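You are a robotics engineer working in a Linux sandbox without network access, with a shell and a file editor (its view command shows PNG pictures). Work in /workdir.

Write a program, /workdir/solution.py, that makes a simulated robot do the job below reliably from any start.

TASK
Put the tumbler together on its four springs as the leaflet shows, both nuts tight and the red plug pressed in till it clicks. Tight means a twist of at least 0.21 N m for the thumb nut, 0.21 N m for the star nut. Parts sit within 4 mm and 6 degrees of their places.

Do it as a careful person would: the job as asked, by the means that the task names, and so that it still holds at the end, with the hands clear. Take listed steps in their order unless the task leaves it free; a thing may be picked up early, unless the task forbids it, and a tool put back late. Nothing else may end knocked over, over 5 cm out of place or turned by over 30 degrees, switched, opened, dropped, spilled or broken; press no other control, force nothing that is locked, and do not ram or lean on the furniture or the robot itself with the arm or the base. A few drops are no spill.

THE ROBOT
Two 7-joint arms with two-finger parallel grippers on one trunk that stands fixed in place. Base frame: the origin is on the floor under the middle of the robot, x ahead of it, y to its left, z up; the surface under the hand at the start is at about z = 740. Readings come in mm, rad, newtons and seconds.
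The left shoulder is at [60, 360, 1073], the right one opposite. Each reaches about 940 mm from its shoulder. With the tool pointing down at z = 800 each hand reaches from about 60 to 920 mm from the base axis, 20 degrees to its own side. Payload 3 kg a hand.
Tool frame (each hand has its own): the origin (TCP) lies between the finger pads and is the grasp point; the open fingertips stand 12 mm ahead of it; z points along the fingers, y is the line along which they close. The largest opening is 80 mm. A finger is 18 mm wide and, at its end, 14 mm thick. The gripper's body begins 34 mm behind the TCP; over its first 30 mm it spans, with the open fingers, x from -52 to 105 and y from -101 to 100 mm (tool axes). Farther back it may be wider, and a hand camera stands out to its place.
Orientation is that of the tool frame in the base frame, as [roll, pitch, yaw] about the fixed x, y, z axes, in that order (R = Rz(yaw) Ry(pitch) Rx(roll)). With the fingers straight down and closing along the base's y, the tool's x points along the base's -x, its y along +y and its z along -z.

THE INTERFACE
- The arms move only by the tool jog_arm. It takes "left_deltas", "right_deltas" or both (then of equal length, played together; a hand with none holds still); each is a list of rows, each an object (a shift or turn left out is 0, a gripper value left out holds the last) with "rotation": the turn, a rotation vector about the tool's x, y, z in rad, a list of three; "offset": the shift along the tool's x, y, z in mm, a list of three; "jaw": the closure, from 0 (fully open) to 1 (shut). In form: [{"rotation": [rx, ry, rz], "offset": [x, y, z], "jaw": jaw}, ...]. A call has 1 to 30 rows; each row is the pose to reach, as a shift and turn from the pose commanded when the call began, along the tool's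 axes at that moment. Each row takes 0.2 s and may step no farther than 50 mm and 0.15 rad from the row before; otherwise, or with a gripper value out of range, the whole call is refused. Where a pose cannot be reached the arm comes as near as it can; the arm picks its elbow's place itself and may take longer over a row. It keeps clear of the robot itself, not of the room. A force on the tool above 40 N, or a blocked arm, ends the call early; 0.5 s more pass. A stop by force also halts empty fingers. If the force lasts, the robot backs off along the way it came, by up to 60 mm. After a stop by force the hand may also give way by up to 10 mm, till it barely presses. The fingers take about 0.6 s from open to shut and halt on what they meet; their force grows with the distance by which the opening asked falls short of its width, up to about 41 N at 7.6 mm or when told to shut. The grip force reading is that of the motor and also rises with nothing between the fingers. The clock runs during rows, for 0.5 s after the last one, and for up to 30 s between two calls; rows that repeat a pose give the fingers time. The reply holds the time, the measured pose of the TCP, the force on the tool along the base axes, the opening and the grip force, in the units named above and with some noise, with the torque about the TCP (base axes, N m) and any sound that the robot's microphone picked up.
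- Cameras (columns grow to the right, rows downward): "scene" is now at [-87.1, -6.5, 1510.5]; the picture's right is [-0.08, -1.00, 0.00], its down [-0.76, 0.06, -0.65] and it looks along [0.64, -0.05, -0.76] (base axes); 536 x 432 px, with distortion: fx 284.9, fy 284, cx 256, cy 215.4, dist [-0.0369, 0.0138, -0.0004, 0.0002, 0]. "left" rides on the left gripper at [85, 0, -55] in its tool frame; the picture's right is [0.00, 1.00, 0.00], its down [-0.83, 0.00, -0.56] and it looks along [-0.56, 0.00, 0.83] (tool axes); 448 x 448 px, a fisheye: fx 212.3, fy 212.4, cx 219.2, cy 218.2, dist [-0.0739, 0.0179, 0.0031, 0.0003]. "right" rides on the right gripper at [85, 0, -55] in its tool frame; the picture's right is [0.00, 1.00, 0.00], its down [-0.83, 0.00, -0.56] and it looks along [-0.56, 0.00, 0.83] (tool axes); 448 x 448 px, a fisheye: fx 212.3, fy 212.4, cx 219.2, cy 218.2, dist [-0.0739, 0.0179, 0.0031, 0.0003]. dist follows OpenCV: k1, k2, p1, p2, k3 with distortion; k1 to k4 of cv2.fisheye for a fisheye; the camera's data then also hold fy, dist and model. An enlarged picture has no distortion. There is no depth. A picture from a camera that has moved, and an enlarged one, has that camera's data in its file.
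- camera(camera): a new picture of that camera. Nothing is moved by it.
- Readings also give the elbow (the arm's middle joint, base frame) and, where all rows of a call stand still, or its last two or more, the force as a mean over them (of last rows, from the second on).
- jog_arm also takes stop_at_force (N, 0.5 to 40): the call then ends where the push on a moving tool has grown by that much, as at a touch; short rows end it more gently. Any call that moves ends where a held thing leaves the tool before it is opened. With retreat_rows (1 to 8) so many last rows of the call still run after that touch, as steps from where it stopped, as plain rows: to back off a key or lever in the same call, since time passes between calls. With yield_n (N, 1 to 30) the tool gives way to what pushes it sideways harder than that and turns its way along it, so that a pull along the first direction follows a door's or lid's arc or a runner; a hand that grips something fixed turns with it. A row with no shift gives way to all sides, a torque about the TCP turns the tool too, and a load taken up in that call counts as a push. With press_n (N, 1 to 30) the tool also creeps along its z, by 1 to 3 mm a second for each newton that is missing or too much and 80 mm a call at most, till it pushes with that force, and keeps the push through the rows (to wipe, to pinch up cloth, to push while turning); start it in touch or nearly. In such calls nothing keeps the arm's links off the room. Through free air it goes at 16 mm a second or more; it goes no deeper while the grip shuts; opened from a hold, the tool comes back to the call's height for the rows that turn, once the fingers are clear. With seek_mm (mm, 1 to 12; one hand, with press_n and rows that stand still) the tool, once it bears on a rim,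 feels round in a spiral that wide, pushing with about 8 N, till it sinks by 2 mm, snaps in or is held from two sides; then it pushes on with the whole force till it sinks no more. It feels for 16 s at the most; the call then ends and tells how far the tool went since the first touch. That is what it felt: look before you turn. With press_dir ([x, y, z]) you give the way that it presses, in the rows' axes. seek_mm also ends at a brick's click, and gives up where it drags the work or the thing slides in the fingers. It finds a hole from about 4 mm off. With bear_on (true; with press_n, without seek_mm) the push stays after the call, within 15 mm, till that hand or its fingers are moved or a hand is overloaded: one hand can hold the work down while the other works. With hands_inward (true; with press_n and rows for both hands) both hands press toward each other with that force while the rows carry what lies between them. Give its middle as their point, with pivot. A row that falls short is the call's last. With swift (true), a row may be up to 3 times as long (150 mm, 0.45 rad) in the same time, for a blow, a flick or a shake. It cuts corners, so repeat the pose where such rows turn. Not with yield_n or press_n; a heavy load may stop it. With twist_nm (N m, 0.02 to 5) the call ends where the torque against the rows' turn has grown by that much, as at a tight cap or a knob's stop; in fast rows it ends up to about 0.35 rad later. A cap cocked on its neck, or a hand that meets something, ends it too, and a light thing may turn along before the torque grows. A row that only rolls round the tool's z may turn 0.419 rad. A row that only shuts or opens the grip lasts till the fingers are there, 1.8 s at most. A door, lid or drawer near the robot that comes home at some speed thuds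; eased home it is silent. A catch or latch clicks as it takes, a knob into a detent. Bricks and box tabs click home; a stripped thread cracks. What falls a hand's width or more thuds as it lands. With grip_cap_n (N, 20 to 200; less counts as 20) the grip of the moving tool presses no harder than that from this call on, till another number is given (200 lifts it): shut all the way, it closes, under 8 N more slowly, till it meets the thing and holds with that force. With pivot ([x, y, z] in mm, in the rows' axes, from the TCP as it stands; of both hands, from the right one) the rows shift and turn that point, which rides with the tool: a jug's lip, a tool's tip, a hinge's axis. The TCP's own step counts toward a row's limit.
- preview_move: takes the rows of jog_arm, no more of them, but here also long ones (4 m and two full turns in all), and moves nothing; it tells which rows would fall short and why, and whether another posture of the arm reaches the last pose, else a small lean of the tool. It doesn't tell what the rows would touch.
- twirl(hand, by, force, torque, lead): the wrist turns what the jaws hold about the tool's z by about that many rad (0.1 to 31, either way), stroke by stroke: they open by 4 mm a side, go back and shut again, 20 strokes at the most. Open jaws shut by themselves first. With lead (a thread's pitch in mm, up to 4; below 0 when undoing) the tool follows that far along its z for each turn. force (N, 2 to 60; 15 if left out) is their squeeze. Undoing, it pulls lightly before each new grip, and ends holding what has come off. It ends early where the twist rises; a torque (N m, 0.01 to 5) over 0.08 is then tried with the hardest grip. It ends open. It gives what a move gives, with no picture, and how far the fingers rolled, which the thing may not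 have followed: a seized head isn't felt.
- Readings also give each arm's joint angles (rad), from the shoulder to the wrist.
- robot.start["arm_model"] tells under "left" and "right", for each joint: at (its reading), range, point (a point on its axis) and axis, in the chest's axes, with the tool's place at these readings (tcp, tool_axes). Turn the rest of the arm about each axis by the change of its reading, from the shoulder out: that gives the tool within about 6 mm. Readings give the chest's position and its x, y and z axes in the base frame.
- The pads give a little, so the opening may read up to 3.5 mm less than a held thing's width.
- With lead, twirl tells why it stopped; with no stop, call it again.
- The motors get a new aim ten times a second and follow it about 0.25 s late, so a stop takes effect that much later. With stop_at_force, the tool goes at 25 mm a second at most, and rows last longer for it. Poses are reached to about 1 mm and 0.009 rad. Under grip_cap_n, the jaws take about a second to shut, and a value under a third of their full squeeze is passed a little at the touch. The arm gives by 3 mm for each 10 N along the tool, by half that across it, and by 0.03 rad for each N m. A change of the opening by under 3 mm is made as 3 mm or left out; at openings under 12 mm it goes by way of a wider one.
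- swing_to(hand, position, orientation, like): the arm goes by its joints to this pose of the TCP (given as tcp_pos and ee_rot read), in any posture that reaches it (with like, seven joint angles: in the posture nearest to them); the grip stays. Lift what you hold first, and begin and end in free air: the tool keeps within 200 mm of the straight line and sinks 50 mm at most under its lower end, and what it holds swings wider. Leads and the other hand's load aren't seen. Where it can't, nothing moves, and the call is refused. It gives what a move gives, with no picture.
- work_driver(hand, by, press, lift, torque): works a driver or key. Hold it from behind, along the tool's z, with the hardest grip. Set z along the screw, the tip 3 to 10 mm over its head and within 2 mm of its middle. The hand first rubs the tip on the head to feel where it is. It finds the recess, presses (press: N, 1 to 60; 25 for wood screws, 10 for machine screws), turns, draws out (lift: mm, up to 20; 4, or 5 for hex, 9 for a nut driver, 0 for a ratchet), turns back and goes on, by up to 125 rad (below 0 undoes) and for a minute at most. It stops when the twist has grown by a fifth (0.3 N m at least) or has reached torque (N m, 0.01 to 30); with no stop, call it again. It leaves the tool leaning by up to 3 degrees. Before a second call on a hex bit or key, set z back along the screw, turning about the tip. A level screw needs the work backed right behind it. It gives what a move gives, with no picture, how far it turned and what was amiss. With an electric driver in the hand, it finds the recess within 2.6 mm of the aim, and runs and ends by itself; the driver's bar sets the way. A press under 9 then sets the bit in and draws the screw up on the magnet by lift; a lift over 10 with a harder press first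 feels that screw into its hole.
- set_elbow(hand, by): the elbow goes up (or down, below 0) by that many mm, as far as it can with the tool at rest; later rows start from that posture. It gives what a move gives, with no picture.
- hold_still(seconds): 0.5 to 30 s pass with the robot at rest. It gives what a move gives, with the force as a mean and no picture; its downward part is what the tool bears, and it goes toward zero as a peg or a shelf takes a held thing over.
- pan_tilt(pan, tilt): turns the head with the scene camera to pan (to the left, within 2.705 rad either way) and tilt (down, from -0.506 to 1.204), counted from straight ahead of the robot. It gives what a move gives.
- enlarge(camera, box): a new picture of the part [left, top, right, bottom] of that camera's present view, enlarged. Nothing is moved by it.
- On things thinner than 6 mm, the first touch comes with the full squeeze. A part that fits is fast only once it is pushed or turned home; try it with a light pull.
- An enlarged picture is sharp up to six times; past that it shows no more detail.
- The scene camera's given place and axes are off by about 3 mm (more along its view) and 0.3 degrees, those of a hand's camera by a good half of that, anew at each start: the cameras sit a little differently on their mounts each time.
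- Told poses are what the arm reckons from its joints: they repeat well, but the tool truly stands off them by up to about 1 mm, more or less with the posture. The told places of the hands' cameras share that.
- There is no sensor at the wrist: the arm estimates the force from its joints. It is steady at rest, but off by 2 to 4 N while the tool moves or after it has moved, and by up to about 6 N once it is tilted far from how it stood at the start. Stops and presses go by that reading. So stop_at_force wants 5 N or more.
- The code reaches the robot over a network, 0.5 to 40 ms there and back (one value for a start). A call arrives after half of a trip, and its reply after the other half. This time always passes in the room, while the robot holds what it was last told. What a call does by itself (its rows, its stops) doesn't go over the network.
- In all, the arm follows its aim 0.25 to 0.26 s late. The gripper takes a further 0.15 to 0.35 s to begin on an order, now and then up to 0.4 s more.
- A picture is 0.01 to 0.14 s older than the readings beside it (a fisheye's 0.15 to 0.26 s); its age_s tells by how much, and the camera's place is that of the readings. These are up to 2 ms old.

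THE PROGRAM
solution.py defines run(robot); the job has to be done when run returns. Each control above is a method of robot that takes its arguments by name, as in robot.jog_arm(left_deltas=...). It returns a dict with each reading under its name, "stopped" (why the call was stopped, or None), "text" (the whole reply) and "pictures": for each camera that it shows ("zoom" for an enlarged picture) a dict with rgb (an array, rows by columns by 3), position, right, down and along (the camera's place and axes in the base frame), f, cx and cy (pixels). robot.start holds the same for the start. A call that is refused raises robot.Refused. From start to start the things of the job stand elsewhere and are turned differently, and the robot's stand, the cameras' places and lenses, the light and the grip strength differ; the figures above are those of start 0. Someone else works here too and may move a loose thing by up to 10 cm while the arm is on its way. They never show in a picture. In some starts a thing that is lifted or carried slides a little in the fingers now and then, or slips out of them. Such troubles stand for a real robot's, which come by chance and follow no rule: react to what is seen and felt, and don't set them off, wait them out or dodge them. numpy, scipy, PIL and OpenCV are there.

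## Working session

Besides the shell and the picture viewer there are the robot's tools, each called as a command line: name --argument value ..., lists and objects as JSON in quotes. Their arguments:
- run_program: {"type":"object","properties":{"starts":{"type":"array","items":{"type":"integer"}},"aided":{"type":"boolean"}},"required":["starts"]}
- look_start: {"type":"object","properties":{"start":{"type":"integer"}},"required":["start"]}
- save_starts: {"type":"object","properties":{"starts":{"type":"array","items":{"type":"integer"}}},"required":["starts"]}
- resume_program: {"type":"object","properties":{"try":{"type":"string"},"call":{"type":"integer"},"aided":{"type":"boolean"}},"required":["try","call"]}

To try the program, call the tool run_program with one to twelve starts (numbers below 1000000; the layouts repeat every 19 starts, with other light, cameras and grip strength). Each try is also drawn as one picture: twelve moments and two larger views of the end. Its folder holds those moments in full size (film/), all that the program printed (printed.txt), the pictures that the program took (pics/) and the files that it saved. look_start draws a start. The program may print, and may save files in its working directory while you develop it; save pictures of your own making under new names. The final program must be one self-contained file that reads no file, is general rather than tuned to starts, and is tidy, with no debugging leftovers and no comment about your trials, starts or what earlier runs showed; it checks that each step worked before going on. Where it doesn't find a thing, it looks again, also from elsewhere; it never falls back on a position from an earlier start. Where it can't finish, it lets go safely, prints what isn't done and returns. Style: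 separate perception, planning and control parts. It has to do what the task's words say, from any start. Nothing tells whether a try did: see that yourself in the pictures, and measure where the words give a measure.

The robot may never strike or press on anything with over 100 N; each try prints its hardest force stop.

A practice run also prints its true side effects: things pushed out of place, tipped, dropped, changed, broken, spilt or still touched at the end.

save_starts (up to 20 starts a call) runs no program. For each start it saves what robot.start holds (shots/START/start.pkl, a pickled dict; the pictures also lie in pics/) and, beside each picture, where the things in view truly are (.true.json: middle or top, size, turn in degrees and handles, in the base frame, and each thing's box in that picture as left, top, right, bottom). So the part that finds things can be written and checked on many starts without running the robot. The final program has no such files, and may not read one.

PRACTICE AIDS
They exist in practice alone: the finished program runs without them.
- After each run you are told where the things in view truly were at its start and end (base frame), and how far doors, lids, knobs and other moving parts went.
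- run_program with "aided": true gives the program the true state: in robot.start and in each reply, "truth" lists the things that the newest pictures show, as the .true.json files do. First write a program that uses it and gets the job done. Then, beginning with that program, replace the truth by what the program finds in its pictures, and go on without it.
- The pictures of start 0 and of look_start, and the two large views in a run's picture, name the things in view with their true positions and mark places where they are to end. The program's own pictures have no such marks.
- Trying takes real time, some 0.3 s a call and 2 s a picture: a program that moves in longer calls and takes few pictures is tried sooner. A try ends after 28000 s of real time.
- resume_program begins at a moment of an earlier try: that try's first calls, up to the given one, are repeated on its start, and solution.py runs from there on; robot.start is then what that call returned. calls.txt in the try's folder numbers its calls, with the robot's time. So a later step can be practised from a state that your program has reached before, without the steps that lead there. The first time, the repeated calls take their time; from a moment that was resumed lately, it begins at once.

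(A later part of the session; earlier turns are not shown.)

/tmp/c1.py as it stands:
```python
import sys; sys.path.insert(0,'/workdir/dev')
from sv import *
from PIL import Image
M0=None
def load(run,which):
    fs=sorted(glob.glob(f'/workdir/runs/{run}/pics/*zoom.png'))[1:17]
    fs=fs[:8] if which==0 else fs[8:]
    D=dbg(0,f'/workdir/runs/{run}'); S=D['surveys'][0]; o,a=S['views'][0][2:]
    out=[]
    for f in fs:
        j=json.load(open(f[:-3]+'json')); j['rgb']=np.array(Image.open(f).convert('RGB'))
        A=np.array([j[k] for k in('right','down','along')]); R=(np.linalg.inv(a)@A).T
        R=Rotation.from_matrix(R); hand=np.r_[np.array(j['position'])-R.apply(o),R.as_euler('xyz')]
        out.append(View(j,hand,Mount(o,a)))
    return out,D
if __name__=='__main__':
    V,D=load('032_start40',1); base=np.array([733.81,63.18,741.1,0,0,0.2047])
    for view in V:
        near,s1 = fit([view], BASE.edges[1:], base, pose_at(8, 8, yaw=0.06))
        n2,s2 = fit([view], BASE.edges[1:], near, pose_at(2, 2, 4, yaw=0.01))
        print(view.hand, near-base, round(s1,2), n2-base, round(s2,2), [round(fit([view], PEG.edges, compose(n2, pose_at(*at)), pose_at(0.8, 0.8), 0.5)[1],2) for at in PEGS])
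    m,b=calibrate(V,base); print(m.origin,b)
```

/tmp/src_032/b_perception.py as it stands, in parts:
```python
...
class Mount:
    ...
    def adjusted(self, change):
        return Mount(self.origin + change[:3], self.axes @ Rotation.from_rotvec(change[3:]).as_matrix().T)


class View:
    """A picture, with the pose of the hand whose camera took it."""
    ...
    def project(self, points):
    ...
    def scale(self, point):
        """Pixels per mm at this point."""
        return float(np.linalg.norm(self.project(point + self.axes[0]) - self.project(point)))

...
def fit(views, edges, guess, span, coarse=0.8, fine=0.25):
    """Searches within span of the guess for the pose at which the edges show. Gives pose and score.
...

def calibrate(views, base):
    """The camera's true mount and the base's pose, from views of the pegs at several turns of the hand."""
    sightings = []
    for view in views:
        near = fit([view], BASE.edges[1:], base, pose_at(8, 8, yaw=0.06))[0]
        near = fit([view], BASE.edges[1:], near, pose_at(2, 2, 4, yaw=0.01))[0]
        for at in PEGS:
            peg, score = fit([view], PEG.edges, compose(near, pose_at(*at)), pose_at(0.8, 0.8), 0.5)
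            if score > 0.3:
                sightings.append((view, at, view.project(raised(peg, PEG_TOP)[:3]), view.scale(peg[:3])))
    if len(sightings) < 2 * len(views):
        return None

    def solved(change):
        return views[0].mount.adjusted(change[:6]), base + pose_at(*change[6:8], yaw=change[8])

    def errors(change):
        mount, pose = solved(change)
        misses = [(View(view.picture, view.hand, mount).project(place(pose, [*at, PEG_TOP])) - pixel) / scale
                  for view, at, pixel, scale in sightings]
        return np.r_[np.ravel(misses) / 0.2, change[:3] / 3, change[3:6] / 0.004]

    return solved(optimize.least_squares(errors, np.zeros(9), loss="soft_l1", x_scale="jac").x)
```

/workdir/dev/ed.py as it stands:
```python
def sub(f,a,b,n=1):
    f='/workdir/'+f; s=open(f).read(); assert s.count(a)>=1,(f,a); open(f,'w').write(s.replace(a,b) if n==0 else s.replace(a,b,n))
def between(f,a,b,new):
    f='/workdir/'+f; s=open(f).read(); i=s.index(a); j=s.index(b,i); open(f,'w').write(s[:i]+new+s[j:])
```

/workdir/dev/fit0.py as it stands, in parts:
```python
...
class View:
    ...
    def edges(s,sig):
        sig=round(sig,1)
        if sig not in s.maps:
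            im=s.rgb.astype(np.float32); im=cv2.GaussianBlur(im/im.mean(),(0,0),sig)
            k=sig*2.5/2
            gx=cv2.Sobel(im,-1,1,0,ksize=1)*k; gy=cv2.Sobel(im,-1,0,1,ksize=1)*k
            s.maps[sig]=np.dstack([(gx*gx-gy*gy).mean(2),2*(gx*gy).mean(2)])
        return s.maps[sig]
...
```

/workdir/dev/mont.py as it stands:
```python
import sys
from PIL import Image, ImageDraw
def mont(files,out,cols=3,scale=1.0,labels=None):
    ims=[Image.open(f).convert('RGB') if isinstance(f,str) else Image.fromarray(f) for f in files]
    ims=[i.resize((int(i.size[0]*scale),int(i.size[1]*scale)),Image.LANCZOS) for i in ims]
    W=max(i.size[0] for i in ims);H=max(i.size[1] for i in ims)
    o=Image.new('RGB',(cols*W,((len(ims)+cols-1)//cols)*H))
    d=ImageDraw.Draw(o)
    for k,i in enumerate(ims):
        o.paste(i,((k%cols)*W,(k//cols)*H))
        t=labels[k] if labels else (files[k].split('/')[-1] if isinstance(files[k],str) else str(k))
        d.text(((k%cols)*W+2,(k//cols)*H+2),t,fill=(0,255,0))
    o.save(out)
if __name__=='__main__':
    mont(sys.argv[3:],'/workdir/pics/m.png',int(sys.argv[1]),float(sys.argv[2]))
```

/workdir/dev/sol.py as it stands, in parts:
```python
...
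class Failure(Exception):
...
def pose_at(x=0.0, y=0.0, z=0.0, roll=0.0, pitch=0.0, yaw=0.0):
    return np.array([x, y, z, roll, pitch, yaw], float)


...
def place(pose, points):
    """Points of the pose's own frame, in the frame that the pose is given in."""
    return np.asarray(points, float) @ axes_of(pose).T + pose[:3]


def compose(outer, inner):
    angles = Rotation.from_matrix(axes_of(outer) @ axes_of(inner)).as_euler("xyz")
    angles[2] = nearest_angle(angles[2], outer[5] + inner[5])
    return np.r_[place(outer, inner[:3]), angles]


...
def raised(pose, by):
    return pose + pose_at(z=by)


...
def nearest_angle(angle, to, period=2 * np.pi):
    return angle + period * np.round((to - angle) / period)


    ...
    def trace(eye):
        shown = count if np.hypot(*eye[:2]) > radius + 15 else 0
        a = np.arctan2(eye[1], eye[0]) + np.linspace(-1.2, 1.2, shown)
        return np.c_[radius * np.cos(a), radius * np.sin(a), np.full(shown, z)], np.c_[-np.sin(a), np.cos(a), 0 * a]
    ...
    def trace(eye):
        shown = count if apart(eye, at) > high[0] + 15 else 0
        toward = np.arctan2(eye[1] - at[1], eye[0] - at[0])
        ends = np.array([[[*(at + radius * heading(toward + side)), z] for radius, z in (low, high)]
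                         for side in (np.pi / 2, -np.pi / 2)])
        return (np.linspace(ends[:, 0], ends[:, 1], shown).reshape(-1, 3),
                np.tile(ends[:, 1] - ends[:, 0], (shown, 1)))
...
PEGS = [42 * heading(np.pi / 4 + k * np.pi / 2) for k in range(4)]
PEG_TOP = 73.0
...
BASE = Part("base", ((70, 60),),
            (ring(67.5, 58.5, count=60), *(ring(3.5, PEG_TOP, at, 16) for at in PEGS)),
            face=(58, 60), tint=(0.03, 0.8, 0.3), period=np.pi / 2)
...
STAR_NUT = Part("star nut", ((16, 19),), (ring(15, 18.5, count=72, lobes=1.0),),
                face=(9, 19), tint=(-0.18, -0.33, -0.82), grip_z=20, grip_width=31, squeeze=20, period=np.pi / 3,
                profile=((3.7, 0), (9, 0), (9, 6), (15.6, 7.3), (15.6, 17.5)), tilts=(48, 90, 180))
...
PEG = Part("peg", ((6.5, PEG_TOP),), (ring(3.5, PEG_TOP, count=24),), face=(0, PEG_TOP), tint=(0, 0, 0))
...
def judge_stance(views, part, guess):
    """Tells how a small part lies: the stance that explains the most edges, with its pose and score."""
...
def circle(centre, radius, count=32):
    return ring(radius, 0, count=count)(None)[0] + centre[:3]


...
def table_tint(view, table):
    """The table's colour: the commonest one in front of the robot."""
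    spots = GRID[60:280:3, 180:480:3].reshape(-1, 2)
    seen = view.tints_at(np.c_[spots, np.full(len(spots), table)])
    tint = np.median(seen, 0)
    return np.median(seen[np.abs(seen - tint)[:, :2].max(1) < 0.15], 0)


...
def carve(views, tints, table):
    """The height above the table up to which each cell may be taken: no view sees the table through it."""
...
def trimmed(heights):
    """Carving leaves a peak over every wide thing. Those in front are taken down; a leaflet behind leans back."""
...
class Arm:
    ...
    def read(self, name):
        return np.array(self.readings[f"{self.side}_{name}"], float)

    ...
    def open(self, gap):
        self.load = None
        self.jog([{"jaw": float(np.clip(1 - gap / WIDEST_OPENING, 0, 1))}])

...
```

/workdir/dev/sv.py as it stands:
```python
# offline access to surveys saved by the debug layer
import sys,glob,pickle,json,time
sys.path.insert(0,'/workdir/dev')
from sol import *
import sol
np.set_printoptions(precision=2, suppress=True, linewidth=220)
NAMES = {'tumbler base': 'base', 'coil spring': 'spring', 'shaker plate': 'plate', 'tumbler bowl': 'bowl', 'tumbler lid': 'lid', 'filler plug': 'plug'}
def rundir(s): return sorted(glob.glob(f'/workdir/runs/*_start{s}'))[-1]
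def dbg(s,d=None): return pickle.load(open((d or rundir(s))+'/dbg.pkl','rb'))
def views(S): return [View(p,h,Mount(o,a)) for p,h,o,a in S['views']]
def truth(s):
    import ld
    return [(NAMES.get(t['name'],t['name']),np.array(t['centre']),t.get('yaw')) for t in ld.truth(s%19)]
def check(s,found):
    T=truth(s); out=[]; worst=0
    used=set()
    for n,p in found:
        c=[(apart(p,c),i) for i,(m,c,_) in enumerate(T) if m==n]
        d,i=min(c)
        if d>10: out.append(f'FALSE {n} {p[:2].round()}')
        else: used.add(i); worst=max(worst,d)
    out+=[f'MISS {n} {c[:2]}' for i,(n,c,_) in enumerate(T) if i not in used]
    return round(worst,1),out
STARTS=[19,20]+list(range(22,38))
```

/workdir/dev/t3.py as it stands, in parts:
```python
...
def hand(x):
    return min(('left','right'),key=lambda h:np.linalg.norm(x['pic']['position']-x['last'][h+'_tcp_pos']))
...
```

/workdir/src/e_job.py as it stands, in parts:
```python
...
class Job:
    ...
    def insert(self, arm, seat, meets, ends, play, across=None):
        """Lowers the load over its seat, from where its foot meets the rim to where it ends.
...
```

```bash
cd /workdir; python - <<'E'
import sys; sys.path.insert(0,'dev')
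from ed import *
s=open('src/b_perception.py').read()
i=s.index('def calibrate(views, base):')
s=s[:i]+'''def sight_pegs(view, base):
    """Each peg that the view shows, as its place on the base, its pixel and the pixels per mm there."""
    near = fit([view], BASE.edges[1:], base, pose_at(8, 8, yaw=0.06))[0]
    near = fit([view], BASE.edges[1:], near, pose_at(2, 2, 4, yaw=0.01))[0]
    pegs = [fit([view], PEG.edges, compose(near, pose_at(*at)), pose_at(0.8, 0.8), 0.5) for at in PEGS]
    return [(at, view.project(raised(peg, PEG_TOP)[:3]), view.scale(peg[:3]))
            for at, (peg, score) in zip(PEGS, pegs) if score > 0.3]


def calibrate(views, base):
    """The camera's true mount and the base's pose, from views of the pegs at several turns of the hand.

    The pegs in one view share the arm's error, which is larger than that of each sighting.
    """
    sightings = [(view, pegs) for view in views for pegs in [sight_pegs(view, base)] if len(pegs) > 1]
    if len(sightings) < 0.7 * len(views):
        return None

    def solved(change):
        return views[0].mount.adjusted(change[:6]), base + pose_at(*change[6:8], yaw=change[8])

    def errors(change):
        (mount, pose), weighted = solved(change), [change[:3] / 1.8, change[3:6] / 0.003]
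        for view, pegs in sightings:
            view = View(view.picture, view.hand, mount)
            misses = np.array([(view.project(place(pose, [*at, PEG_TOP])) - pixel) / scale for at, pixel, scale in pegs])
            weighted += [misses.mean(0) / 0.5, np.ravel(misses - misses.mean(0)) / 0.15]
        return np.concatenate(weighted)

    best = optimize.least_squares(errors, np.zeros(9), loss="soft_l1", f_scale=2, x_scale="jac")
    return solved(best.x) if best.cost < len(best.fun) else None


'''
open('src/b_perception.py','w').write(s)
E
python dev/build.py; cat > /tmp/c5.py <<'E'
import sys; sys.path.insert(0,'/tmp')
from c1 import *
C=pickle.load(open('/tmp/cal.pkl','rb'))
ls=optimize.least_squares; last=[]
def spy(f,x0,**k):
    r=ls(f,x0,**k); last[:]=[r.cost,len(r.fun)]; return r
sol.optimize.least_squares=spy
seen={}
for (run,side),c in C.items():
    w=seen[run]=seen.get(run,-1)+1
    V,D=load(run,w); r=calibrate(V,c['base'])
    yaw=[t['yaw'] for r_ in D['recs'][:1] for t in r_['truth'] if t['name']=='base'][0]
    print(run,side[0],np.round(last),r and (r[0].origin, round(np.degrees(nearest_angle(r[1][5]-np.radians(yaw),0,np.pi/2)),1)),end=' | ' if w==0 else '\n')
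E
python /tmp/c5.py | sed 's/array//g; s/np.float64//g; s/  */ /g'
```

```text
029_start47 r [ 9. 86.] (([-86.03, -2.07, 55.88]), (-3.3)) | 029_start47 l [55. 86.] (([-84.52, -0.47, 53.81]), (-3.5))
029_start48 r [13. 86.] (([-86.63, 1.59, 53.87]), (0.0)) | 029_start48 l [15. 86.] (([-87.43, 2.12, 58.7 ]), (0.1))
029_start49 l [ 6. 86.] (([-81.82, 0.88, 54.8 ]), (0.5)) | 029_start49 r [ 6. 86.] None
029_start50 r [ 8. 86.] (([-83.45, 0.65, 54.88]), (-0.2)) | 029_start50 l [13. 86.] (([-86.02, -0.05, 56.75]), (-0.1))
029_start51 l [19. 86.] (([-83.94, -0.06, 53.6 ]), (0.1)) | 029_start51 r [10. 86.] (([-85.46, -1.9 , 54.97]), (0.0))
029_start52 r [ 5. 86.] (([-84.82, 0.72, 57.36]), (-0.4)) | 029_start52 l [ 5. 86.] None
029_start53 r [13. 86.] (([-85.97, -1.94, 59.45]), (0.2)) | 029_start53 l [17. 86.] (([-86.47, -0.1 , 58.51]), (0.2))
029_start54 r [11. 86.] (([-83.63, 2.26, 54.15]), (-0.5)) | 029_start54 l [ 7. 86.] (([-84.58, 1.36, 54.2 ]), (-0.4))
029_start55 r [22. 86.] (([-86.14, 0.47, 57.42]), (-0.1)) | 029_start55 l [10. 86.] (([-84.06, -1.04, 54.6 ]), (0.3))
029_start56 l [ 7. 86.] (([-84.11, 0.39, 55.36]), (-0.8)) | 029_start56 r [50. 86.] (([-85.4 , -1.06, 56.03]), (-1.0))
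029_start57 r [13. 86.] (([-85.88, 1.12, 57.14]), (0.4)) | 029_start57 l [ 8. 86.] (([-85.22, -0.2 , 56.09]), (0.6))
029_start58 r [11. 86.] (([-85.24, 1.31, 56.69]), (0.3)) | 029_start58 l [14. 86.] (([-83.89, -1.4 , 52.18]), (0.5))
032_start38 r [14. 86.] (([-85.7 , -1.06, 54.42]), (0.5)) | 032_start38 l [ 9. 76.] (([-85.32, 0.64, 54.86]), (0.5))
032_start40 l [14. 86.] (([-82.84, -0.23, 53.39]), (-0.2)) | 032_start40 r [22. 86.] (([-86.56, -1.22, 59.22]), (0.2))
032_start42 r [12. 86.] (([-86.94, -1.1 , 58.27]), (-0.4)) | 032_start42 l [12. 86.] (([-86.43, -0.02, 56.68]), (-0.3))
032_start46 l [14. 86.] (([-86.11, 2.23, 52.89]), (-0.2)) | 032_start46 r [10. 86.] (([-85.04, 0.84, 55.49]), (0.2))
032_start47 r [ 8. 86.] (([-86.19, -2.21, 55.63]), (0.1)) | 032_start47 l [ 7. 86.] (([-84.34, -0.31, 53.61]), (-0.2))
032_start48 r [14. 86.] (([-86.54, 1.73, 53.76]), (0.0)) | 032_start48 l [14. 86.] None
032_start49 l [ 9. 86.] (([-81.81, 0.9 , 54.58]), (0.5)) | 032_start49 r [10. 86.] (([-81.71, 0.51, 52.89]), (0.5))
032_start52 r [ 8. 86.] (([-84.72, 0.83, 57.14]), (-0.4)) | 032_start52 l [13. 86.] (([-88.41, 1.2 , 56.92]), (-0.3))
032_start54 r [ 9. 86.] (([-83.55, 2.25, 54.07]), (-0.5)) | 032_start54 l [ 8. 86.] (([-84.59, 1.36, 54.09]), (-0.4))
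032_start55 r [18. 86.] (([-86.1 , 0.62, 57.45]), (-0.1)) | 032_start55 l [ 9. 86.] (([-84.2 , -1.14, 54.51]), (0.3))
032_start57 r [15. 86.] (([-86.03, 1.18, 57.27]), (0.4)) | 032_start57 l [12. 86.] (([-85.32, -0.26, 56.2 ]), (0.6))
032_start59 l [12. 86.] (([-84.11, -2.2 , 53.99]), (-0.3)) | 032_start59 r [14. 86.] (([-84.68, 0.64, 56.14]), (-0.2))
```

```bash
cd /workdir; cat > /tmp/c6.py <<'E'
import sys; sys.path.insert(0,'/tmp')
from c1 import *
C=pickle.load(open('/tmp/cal.pkl','rb'))
for key in [('029_start49','right'),('029_start52','left'),('032_start48','left')]:
    print(key,[len(s) for _,_,s in C[key]['S']], [h[:3].round() for _,h,_ in C[key]['S']][::3], C[key]['base'])
E
python /tmp/c6.py; grep "mount\|BASE \[\|MISHAP" runs/032_start48/log.txt | head -5 | cut -c1-200;  ls runs/032_start48/pics/*zoom.png | wc -l; python dev/mont.py 4 0.55 $(ls runs/032_start48/pics/*zoom.png | sed -n 10,17p); grep -m3 "BASE" runs/029_start47/log.txt | cut -c1-200; grep "#[0-9]* BASE" runs/029_start47/log.txt
```

```text
('029_start49', 'right') [4, 4, 4, 4, 4, 1, 0, 0] [array([684.,  36., 946.]), array([684.,  35., 945.]), array([768., -98., 820.])] [684.85  35.44 740.5    0.     0.    -1.67]
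('029_start52', 'left') [4, 4, 4, 4, 0, 0, 0, 4] [array([582., -42., 945.]), array([581., -42., 945.]), array([ 718., -252.,  861.])] [583.83 -42.34 740.3    0.     0.    -1.54]
('032_start48', 'left') [4, 4, 4, 4, 0, 0, 0, 0] [array([640., -76., 947.]), array([640., -75., 946.]), array([ 804.,  335., 1034.])] [640.46 -75.68 740.7    0.     0.    -1.57]
#62 mount [-86.04   1.35  53.29] base [640.01 -73.58 740.7    0.     0.    -0.  ] table 740.7
#93 mount [-87.16   1.81  58.24] base [640.46 -75.68 740.7    0.     0.     0.  ] table 740.7
#120 BASE [640.46 -75.68 740.7    0.     0.    -1.57] -89.95510316781187 [([640.0, -75.0, 776.0], -90.0)]
#361 MISHAP fit_next the bowl slipped out of the fingers
#507 MISHAP fit_next the thumb nut is not where it was seen
105
#28 FIT BASE refine_base<survey<retry [589.03 -77.77 740.     0.     0.     0.01] d [ 0.64 -0.6   0.    0.    0.    0.  ] s=0.62 err [-0.97 -2.77 -6.  ] yaw 1/-90 tilt 0
#28 FIT BASE refine_base<survey<retry [589.08 -77.68 740.     0.     0.     0.  ] d [ 0.04  0.08  0.    0.    0.   -0.01] s=0.71 err [-0.92 -2.68 -6.  ] yaw 0/-90 tilt 0
#62 FIT BASE refine_base<survey<retry [ 608.33 -124.03  740.      0.      0.      0.01] d [-0.78 -1.09  0.    0.    0.    0.  ] s=0.62 err [-0.67 -2.03 -6.  ] yaw 1/-93 tilt 0
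#152 BASE [ 609.31 -121.69  740.4     0.      0.     -1.63] -93.20114322317426 [([609.0, -122.0, 776.0], -93.0)]
```

View /workdir/pics/m.png

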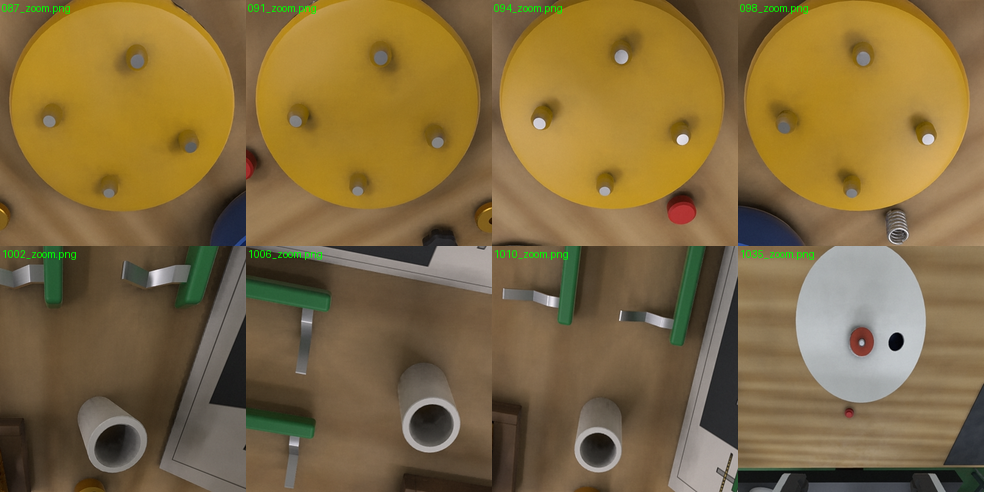

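```bash
cd /workdir; cat > /tmp/g1.py <<'E'
import sys; sys.path.insert(0,'/workdir/dev')
from sv import *
from mont import mont
D=dbg(48); S=[s for s in D['stances'] if s['name']=='star nut'][0]; V=views(S); print(S['truth'])
ims=[]
def ov(v,edges,pose):
    im=v.picture['rgb'].copy()
    for u in v.project(trace(edges,pose,v.origin)[0]): cv2.circle(im,(int(u[0]),int(u[1])),1,(0,255,0),-1)
    return im[112:336,112:336]
m,pose,score=judge_stance(V,STAR_NUT,S['guess']); print(np.degrees(m.tilt),pose,score)
ims=[np.clip(v.picture['rgb'][112:336,112:336]*1.8,0,255).astype(np.uint8) for v in V]+[ov(v,m.edges,pose) for v in V]
mont(ims,'/workdir/pics/m.png',3,1.6)
s=D['surveys'][-1]; VV=views(s); tints=[table_tint(v,s['table']) for v in VV]
keep=sol.trimmed; sol.trimmed=lambda h:h; H=sol.carve(VV,tints,s['table']); sol.trimmed=keep
f=lambda h: cv2.applyColorMap(np.clip(h,0,255).astype(np.uint8),cv2.COLORMAP_TURBO)[::-1,::-1,::-1]
mont([f(H),f(trimmed(H))],'/workdir/pics/m2.png',2,1.0)
E
python /tmp/g1.py
```

```text
{'name': 'star nut', 'centre': [799.0, -260.0, 755.0], 'size': [32.0, 32.0, 19.0], 'yaw': -73.0, 'tilt': 82, 'foot_top_z': [733.0, 777.0]}
90.0 [ 801.61 -260.75  740.7     0.      0.      0.37] 0.2439924233343879
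```

View /workdir/pics/m.png

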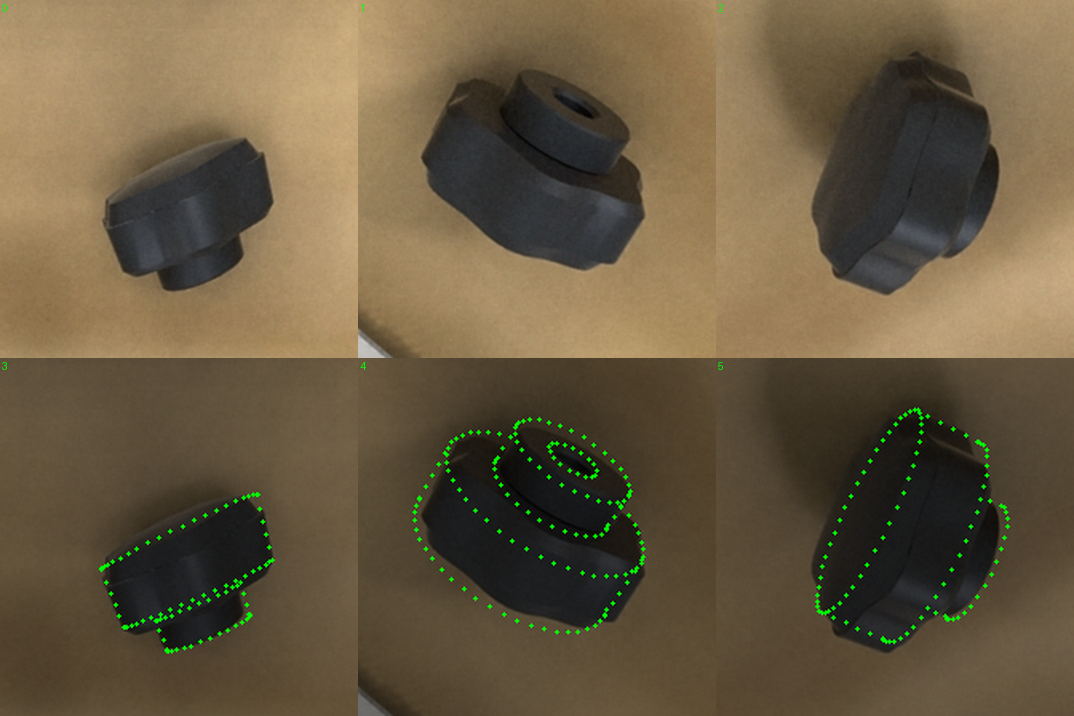

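View /workdir/pics/m2.png

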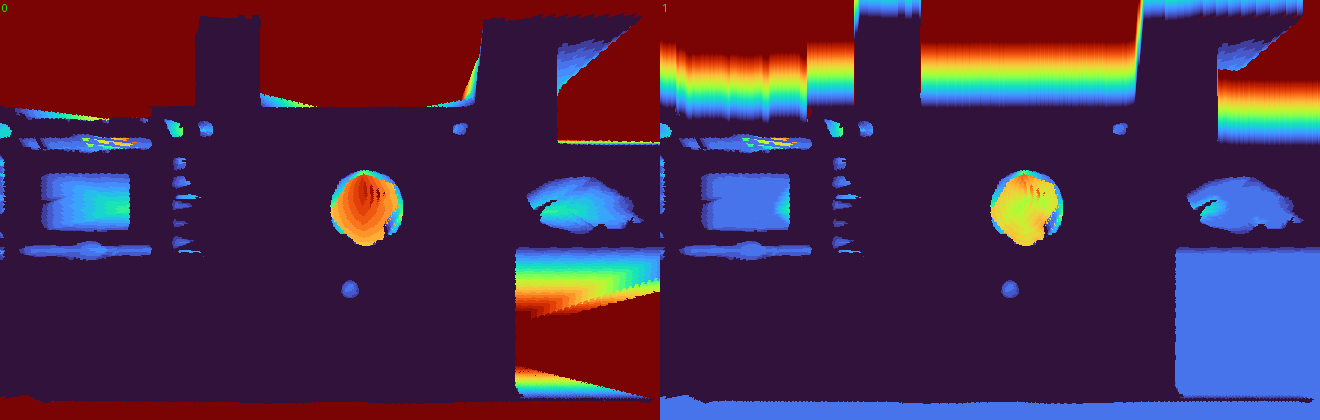

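```bash
cd /workdir; for s in 38 42 48 49 55 59; do echo "== $s"; grep -n "MISHAP pick\|rod is not\|passed its limit" runs/032_start$s/log.txt | head -4 | while IFS=: read n rest; do sed -n "$((n-9)),${n}p" runs/032_start$s/log.txt | grep -v "TINT\|>>" | sed 's/  */ /g; s/<fetch<fit_next//; s/q \[[^]]*\]//' | cut -c1-190 | tail -8; echo --; done; done 2>&1 | head -120
```

```text
== 38
#447 . lower<pick<fetch l t=734 [488.9, 165.1, 803.5] [-3.14 0. 1.57]  F [-1.4, 1.2, 0.4] Tz 0.11 gap 24.2 
#448 . squeeze<pick<fetch l t=736 [488.9, 165.0, 803.5] [-3.14 0. 1.57]  F [-1.2, 0.9, 0.5] Tz 0.09 gap 4.3 
#449 . pick l t=736 [488.9, 164.5, 828.6] [-3.14 0. 1.57]  F [-3.0, 1.4, -3.4] Tz 0.09 gap 4.3 
#450 . send<look_down_on<aim_at l t=739 [488.5, 164.4, 1012.2] [-3.14 0. 1.57]  F [-0.9, 0.9, -2.8] Tz 0.07 gap 4.3 
#451 . send<look_down_on<aim_at l t=741 [537.6, -101.7, 1011.3] [3.14 0. 1.57]  F [-1.9, 3.1, -2.1] Tz 0.21 gap 4.3 
#452 . send<look_down_on<aim_at l t=742 [537.9, -101.2, 992.6] [3.14 0. 1.57]  F [-1.1, 0.3, -3.0] Tz 0.22 gap 4.3 
#454 FIT ROD_EDGES aim_at<over_rod<fit_on_rod [539.16 -15.78 820.7 0. 0. -1.86] d [0.29 0.46 0. 0. 0. 0. ] s=0.29 
#454 MISHAP fit_next the rod is not where it was
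--
#721 . settle<pick<fetch r t=1317 [740.3, -100.6, 758.2] [-3.14 0. -2.79]  F [-1.5, -0.4, -1.7] Tz 0.13 gap 35.6 
#722 . settle<pick<fetch r t=1318 [738.1, -101.8, 767.8] [-3.14 0. -2.79]  F [0.5, 1.6, -1.0] Tz -0.18 gap 35.6 
#723 . settle<pick<fetch r t=1319 [740.0, -100.4, 758.3] [-3.14 0. -2.79]  F [0.2, 0.0, -0.5] Tz 0.12 gap 35.6 
#724 . lower<pick<fetch r t=1320 [739.9, -100.1, 754.3] [-3.14 0. -2.79]  F [-1.2, -0.6, -1.0] Tz 0.22 gap 35.6 
#725 . squeeze<pick<fetch r t=1322 [740.0, -100.1, 754.4] [-3.14 0. -2.79]  F [-1.2, -0.6, -1.0] Tz 0.21 gap 0.0 
#726 . open<pick<fetch r t=1323 [740.0, -100.1, 754.4] [ 3.14 0. -2.79]  F [-1.2, -0.6, -1.0] Tz 0.21 gap 36.0 
#727 . pick r t=1324 [739.8, -100.0, 854.5] [ 3.14 0. -2.79]  F [-1.1, 1.3, -1.3] Tz -0.19 gap 36.0 
#727 MISHAP pick the fingers missed the rubber washer
--
== 42
#163 . lower<pick<fetch r t=284 [535.0, -119.8, 783.7] [ 3.14 -0. 0.35]  F [-0.7, 2.1, 1.2] Tz 0.03 gap 31.5 
#164 . settle<pick<fetch r t=284 [533.3, -121.7, 784.1] [ 3.14 -0. 0.35]  F [-0.1, 0.5, -0.5] Tz 0.0 gap 31.5 
#165 . settle<pick<fetch r t=286 [535.3, -119.8, 773.3] [ 3.14 -0. 0.35]  F [-0.3, -0.5, 0.4] Tz 0.05 gap 31.5 
#166 . lower<pick<fetch r t=286 [535.3, -119.7, 769.6] [ 3.14 -0. 0.35]  F [-0.1, 1.9, -0.5] Tz 0.06 gap 31.5 
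#167 . squeeze<pick<fetch r t=288 [535.4, -119.7, 769.6] [ 3.14 -0. 0.35]  F [-0.1, 1.8, -0.3] Tz 0.05 gap 0.0 
#168 . open<pick<fetch r t=289 [535.4, -119.7, 769.6] [ 3.14 -0. 0.35]  F [0.0, 1.8, -0.4] Tz 0.05 gap 33.0 
#169 . pick r t=291 [535.0, -120.2, 868.9] [3.14 0. 0.35]  F [-1.1, -0.1, 0.4] Tz -0.01 gap 33.0 
#169 MISHAP pick the fingers missed the spring
--
#379 . lower<pick<fetch l t=609 [423.8, 180.9, 802.8] [ 3.14 -0. 1.57]  F [0.0, 0.3, 2.3] Tz 0.08 gap 24.3 
#380 . squeeze<pick<fetch l t=610 [423.8, 180.9, 802.8] [ 3.14 -0. 1.57]  F [0.1, 0.3, 2.1] Tz 0.04 gap 2.8 
#381 . pick l t=611 [423.6, 181.2, 828.3] [-3.14 -0. 1.57]  F [0.8, 0.8, 0.8] Tz 0.01 gap 2.8 
#382 . send<look_down_on<aim_at l t=613 [423.1, 180.6, 1010.9] [-3.14 -0. 1.57]  F [-0.3, -0.3, -0.1] Tz 0.03 gap 2.8 
#383 . send<look_down_on<aim_at l t=616 [611.0, -93.6, 1010.9] [3.14 0. 1.57]  F [-0.6, 0.8, -1.1] Tz 0.23 gap 2.8 
#384 . send<look_down_on<aim_at l t=617 [610.6, -93.7, 990.9] [3.14 0. 1.57]  F [-0.7, 1.5, 1.3] Tz 0.06 gap 2.8 
#386 FIT ROD_EDGES aim_at<over_rod<fit_on_rod [610.78 -6.61 820.8 0. 0. 1.51] d [-0.29 0.33 0. 0. 0. 0. ] s=0.24 
#386 MISHAP fit_next the rod is not where it was
--
== 48
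#661 . settle<pick<fetch r t=1263 [585.3, -251.9, 758.2] [-3.14 -0. 2.27]  F [0.2, -1.1, 2.8] Tz 0.13 gap 35.5 
#662 . settle<pick<fetch r t=1264 [584.0, -254.0, 767.7] [-3.14 -0. 2.27]  F [1.1, 1.7, 0.5] Tz 0.04 gap 35.5 
#663 . settle<pick<fetch r t=1265 [586.0, -252.0, 758.4] [-3.14 -0. 2.27]  F [1.1, 0.3, 3.8] Tz 0.09 gap 35.5 
#664 . lower<pick<fetch r t=1266 [586.0, -251.8, 753.6] [-3.14 -0. 2.27]  F [1.1, -0.4, 2.8] Tz 0.05 gap 35.5 
#665 . squeeze<pick<fetch r t=1268 [586.1, -251.9, 753.7] [-3.14 -0. 2.27]  F [1.3, -0.4, 2.8] Tz 0.05 gap 0.0 
#666 . open<pick<fetch r t=1269 [586.1, -251.9, 753.7] [-3.14 -0. 2.27]  F [1.3, -0.5, 2.9] Tz 0.05 gap 35.9 
#667 . pick r t=1270 [585.9, -251.9, 854.6] [-3.14 -0. 2.27]  F [1.8, -0.8, 0.8] Tz 0.0 gap 35.9 
#667 MISHAP pick the fingers missed the rubber washer
--
#859 . send<look_down_on<refine_base r t=1582 [555.3, -74.1, 1029.2] [ 3.14 0.01 -0. ]  F [2.0, 0.6, 2.9] Tz 0.0 gap 79.9 
#861 FIT LID refine_base<survey<retry [640.53 -74.41 890.5 0. 0. -1.57] d [-0.39 0.87 0. 0. 0. 0. ] s=0.69 err [ 0.53 -0.41 1.25] yaw -90/-89 tilt 0
#861 FIT LID refine_base<survey<retry [640.85 -74.8 890.5 0. 0. -1.56] d [ 0.32 -0.39 0. 0. 0. 0.01] s=0.73 err [ 0.85 -0.8 1.25] yaw -89/-89 tilt 0
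#861 base [640.92 -75.28 740.7 0. 0. -1.57] star (754,522) plug(478,-41)
#862 . park<send<look_down_on r t=1587 [555.7, -74.6, 1100.3] [ 3.14 0. -0. ]  F [0.0, -0.8, 0.4] Tz -0.04 gap 79.9 
#863 . park<send<look_down_on r t=1591 [559.9, -560.3, 1101.7] [ 3.14 -0. -1.95]  F [0.9, 1.5, 2.7] Tz -0.01 gap 79.9 
#864 . send<look_down_on<inspect l t=1594 [677.7, 480.4, 1100.2] [-3.14 0. 0.52]  F [0.1, 1.2, 1.0] Tz -0.31 gap 79.5 
#865 . send<look_down_on<inspect l t=1596 [678.2, 479.7, 943.6] [ 3.14 -0. 0.52]  F [0.6, -0.2, 3.0] Tz -0.12 gap 79.5 stopped in row 7 (left hand): the force on the tool passed its limit at
--
#861 FIT LID refine_base<survey<retry [640.53 -74.41 890.5 0. 0. -1.57] d [-0.39 0.87 0. 0. 0. 0. ] s=0.69 err [ 0.53 -0.41 1.25] yaw -90/-89 tilt 0
#861 FIT LID refine_base<survey<retry [640.85 -74.8 890.5 0. 0. -1.56] d [ 0.32 -0.39 0. 0. 0. 0.01] s=0.73 err [ 0.85 -0.8 1.25] yaw -89/-89 tilt 0
#861 base [640.92 -75.28 740.7 0. 0. -1.57] star (754,522) plug(478,-41)
#862 . park<send<look_down_on r t=1587 [555.7, -74.6, 1100.3] [ 3.14 0. -0. ]  F [0.0, -0.8, 0.4] Tz -0.04 gap 79.9 
#863 . park<send<look_down_on r t=1591 [559.9, -560.3, 1101.7] [ 3.14 -0. -1.95]  F [0.9, 1.5, 2.7] Tz -0.01 gap 79.9 
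#864 . send<look_down_on<inspect l t=1594 [677.7, 480.4, 1100.2] [-3.14 0. 0.52]  F [0.1, 1.2, 1.0] Tz -0.31 gap 79.5 
#865 . send<look_down_on<inspect l t=1596 [678.2, 479.7, 943.6] [ 3.14 -0. 0.52]  F [0.6, -0.2, 3.0] Tz -0.12 gap 79.5 stopped in row 7 (left hand): the force on the tool passed its limit at
#865 MISHAP fit_next the left hand met something: stopped in row 7 (left hand): the force on the tool passed its limit at 40 N (the readings are from after the stop); the commanded pose is n
--
#1010 . send<look_down_on<refine_base r t=1850 [555.0, -73.8, 1030.0] [ 3.14 0.01 -0. ]  F [0.5, 0.1, 0.6] Tz 0.09 gap 79.9 
#1012 FIT LID refine_base<survey<retry [640.24 -74.85 890.5 0. 0. -1.57] d [-0.68 0.43 0. 0. 0. 0. ] s=0.69 err [ 0.24 -0.85 1.25] yaw -90/-89 tilt 0
#1012 FIT LID refine_base<survey<retry [640.47 -75.24 890.5 0. 0. -1.56] d [ 0.23 -0.39 0. 0. 0. 0.01] s=0.73 err [ 0.47 -1.24 1.25] yaw -90/-89 tilt 0
#1012 base [640.92 -75.28 740.7 0. 0. -1.57] star (648,564) plug(479,-42)
#1013 . park<send<look_down_on r t=1855 [555.0, -74.3, 1100.5] [ 3.14 -0. -0. ]  F [1.4, 1.0, 0.4] Tz -0.09 gap 79.9 
#1014 . park<send<look_down_on r t=1859 [559.8, -560.4, 1101.8] [ 3.14 -0. -1.94]  F [1.8, 0.7, 0.5] Tz -0.14 gap 79.9 
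#1015 . send<look_down_on<inspect l t=1861 [703.1, 496.2, 1100.3] [-3.14 0. 2.27]  F [0.8, 0.0, -0.3] Tz -0.17 gap 79.5 
#1016 . send<look_down_on<inspect l t=1863 [707.4, 497.0, 943.5] [3.14 0. 2.26]  F [-0.5, -0.7, 5.4] Tz -0.34 gap 79.5 stopped in row 7 (left hand): the force on the tool passed its limit at
--
== 49
#537 . settle<pick<fetch r t=1012 [737.0, -120.8, 770.7] [-3.14 -0. 2.61]  F [0.1, -2.7, 13.1] Tz 0.18 gap 36.0 
#538 . settle<pick<fetch r t=1013 [736.6, -120.6, 770.8] [3.14 0. 2.62]  F [0.2, -0.9, 15.3] Tz 0.16 gap 36.0 
#539 . settle<pick<fetch r t=1014 [738.7, -120.1, 770.1] [-3.13 -0. 2.62]  F [-6.6, -4.8, 31.8] Tz 0.2 gap 37.4 
#540 . settle<pick<fetch r t=1015 [736.5, -120.8, 770.8] [-3.14 0. 2.62]  F [0.5, -0.5, 15.7] Tz 0.16 gap 36.0 
#541 . settle<pick<fetch r t=1016 [736.6, -120.9, 770.9] [3.14 0. 2.62]  F [0.0, -0.7, 18.4] Tz 0.22 gap 36.4 
#542 . settle<pick<fetch r t=1016 [736.6, -120.8, 770.9] [-3.14 0. 2.62]  F [1.0, -2.0, 21.2] Tz 0.25 gap 36.4 
#543 . settle<pick<fetch r t=1018 [738.7, -119.9, 770.0] [-3.12 0. 2.62]  F [-6.1, -5.6, 37.5] Tz 0.13 gap 37.7 
#544 . lower<pick<fetch r t=1018 [740.6, -119.9, 770.3] [-3.12 0. 2.62]  F [-1.1, 0.9, 3.9] Tz 0.1 gap 36.4 stopped in row 2 (right hand): the force on the tool passed its limit at 42 N (the
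--
#541 . settle<pick<fetch r t=1016 [736.6, -120.9, 770.9] [3.14 0. 2.62]  F [0.0, -0.7, 18.4] Tz 0.22 gap 36.4 
#542 . settle<pick<fetch r t=1016 [736.6, -120.8, 770.9] [-3.14 0. 2.62]  F [1.0, -2.0, 21.2] Tz 0.25 gap 36.4 
#543 . settle<pick<fetch r t=1018 [738.7, -119.9, 770.0] [-3.12 0. 2.62]  F [-6.1, -5.6, 37.5] Tz 0.13 gap 37.7 
#544 . lower<pick<fetch r t=1018 [740.6, -119.9, 770.3] [-3.12 0. 2.62]  F [-1.1, 0.9, 3.9] Tz 0.1 gap 36.4 stopped in row 2 (right hand): the force on the tool passed its limit at 42 N (the
#545 . open<pick<fetch r t=1019 [740.0, -119.5, 770.5] [-3.12 0. 2.62]  F [-1.4, 1.4, 4.3] Tz 0.13 gap 36.4 
#546 . pick r t=1020 [737.4, -120.1, 852.2] [3.13 0. 2.62]  F [-2.4, 1.3, -0.7] Tz 0.14 gap 36.4 
#547 . pick r t=1021 [739.1, -120.3, 854.1] [3.14 0. 2.62]  F [-1.9, 0.8, 0.1] Tz 0.1 gap 36.4 
#547 MISHAP pick the fingers missed the rubber washer
--
== 55
#134 . settle<pick<fetch r t=244 [377.7, -94.9, 773.6] [3.14 0. 0. ]  F [-0.2, 0.0, 1.1] Tz 0.05 gap 32.9 
#135 . settle<pick<fetch r t=245 [375.9, -96.9, 783.2] [3.14 0. 0. ]  F [-0.3, 1.0, -1.1] Tz -0.03 gap 32.9 
#136 . settle<pick<fetch r t=246 [377.9, -94.4, 773.3] [3.14 0. 0. ]  F [0.6, -1.0, 1.2] Tz -0.03 gap 32.9 
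#137 . lower<pick<fetch r t=247 [378.0, -94.2, 769.8] [3.14 0. 0. ]  F [-0.3, -0.8, 1.3] Tz 0.16 gap 32.9 
#138 . squeeze<pick<fetch r t=249 [378.0, -94.2, 769.8] [3.14 0. 0. ]  F [-0.1, -0.8, 1.3] Tz 0.15 gap 0.0 
#139 . open<pick<fetch r t=250 [378.0, -94.2, 769.8] [3.14 0. 0. ]  F [-0.1, -0.9, 1.3] Tz 0.15 gap 32.9 
#140 . pick r t=251 [377.1, -94.9, 870.0] [-3.14 0. 0. ]  F [0.6, 0.3, 0.5] Tz -0.03 gap 32.9 
#140 MISHAP pick the fingers missed the spring
--
== 59
#412 . settle<pick<fetch l t=680 [529.0, -94.5, 757.2] [ 3.14 -0. 2.01]  F [-0.1, -1.7, 1.9] Tz 0.04 gap 44.3 
#413 . settle<pick<fetch l t=681 [525.9, -97.4, 766.6] [3.14 0. 2.01]  F [0.6, 0.0, -0.8] Tz 0.04 gap 44.3 
#414 . settle<pick<fetch l t=682 [528.5, -94.9, 756.7] [ 3.14 -0. 2.01]  F [-1.8, -2.5, 1.2] Tz 0.18 gap 44.3 
#415 . lower<pick<fetch l t=683 [528.3, -95.6, 752.6] [3.14 0. 2.01]  F [0.5, -1.4, 1.6] Tz 0.15 gap 44.3 
#416 . squeeze<pick<fetch l t=686 [528.3, -95.5, 752.4] [ 3.14 -0. 2.01]  F [0.5, -1.3, 1.5] Tz 0.17 gap 0.7 
#417 . open<pick<fetch l t=687 [528.3, -95.6, 752.4] [ 3.14 -0. 2.01]  F [0.6, -1.2, 1.6] Tz 0.16 gap 43.6 
#418 . pick l t=688 [528.7, -95.1, 853.0] [3.14 0. 2.01]  F [-0.8, -1.4, -1.0] Tz -0.12 gap 43.6 
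#418 MISHAP pick the fingers missed the clamp washer
--
```

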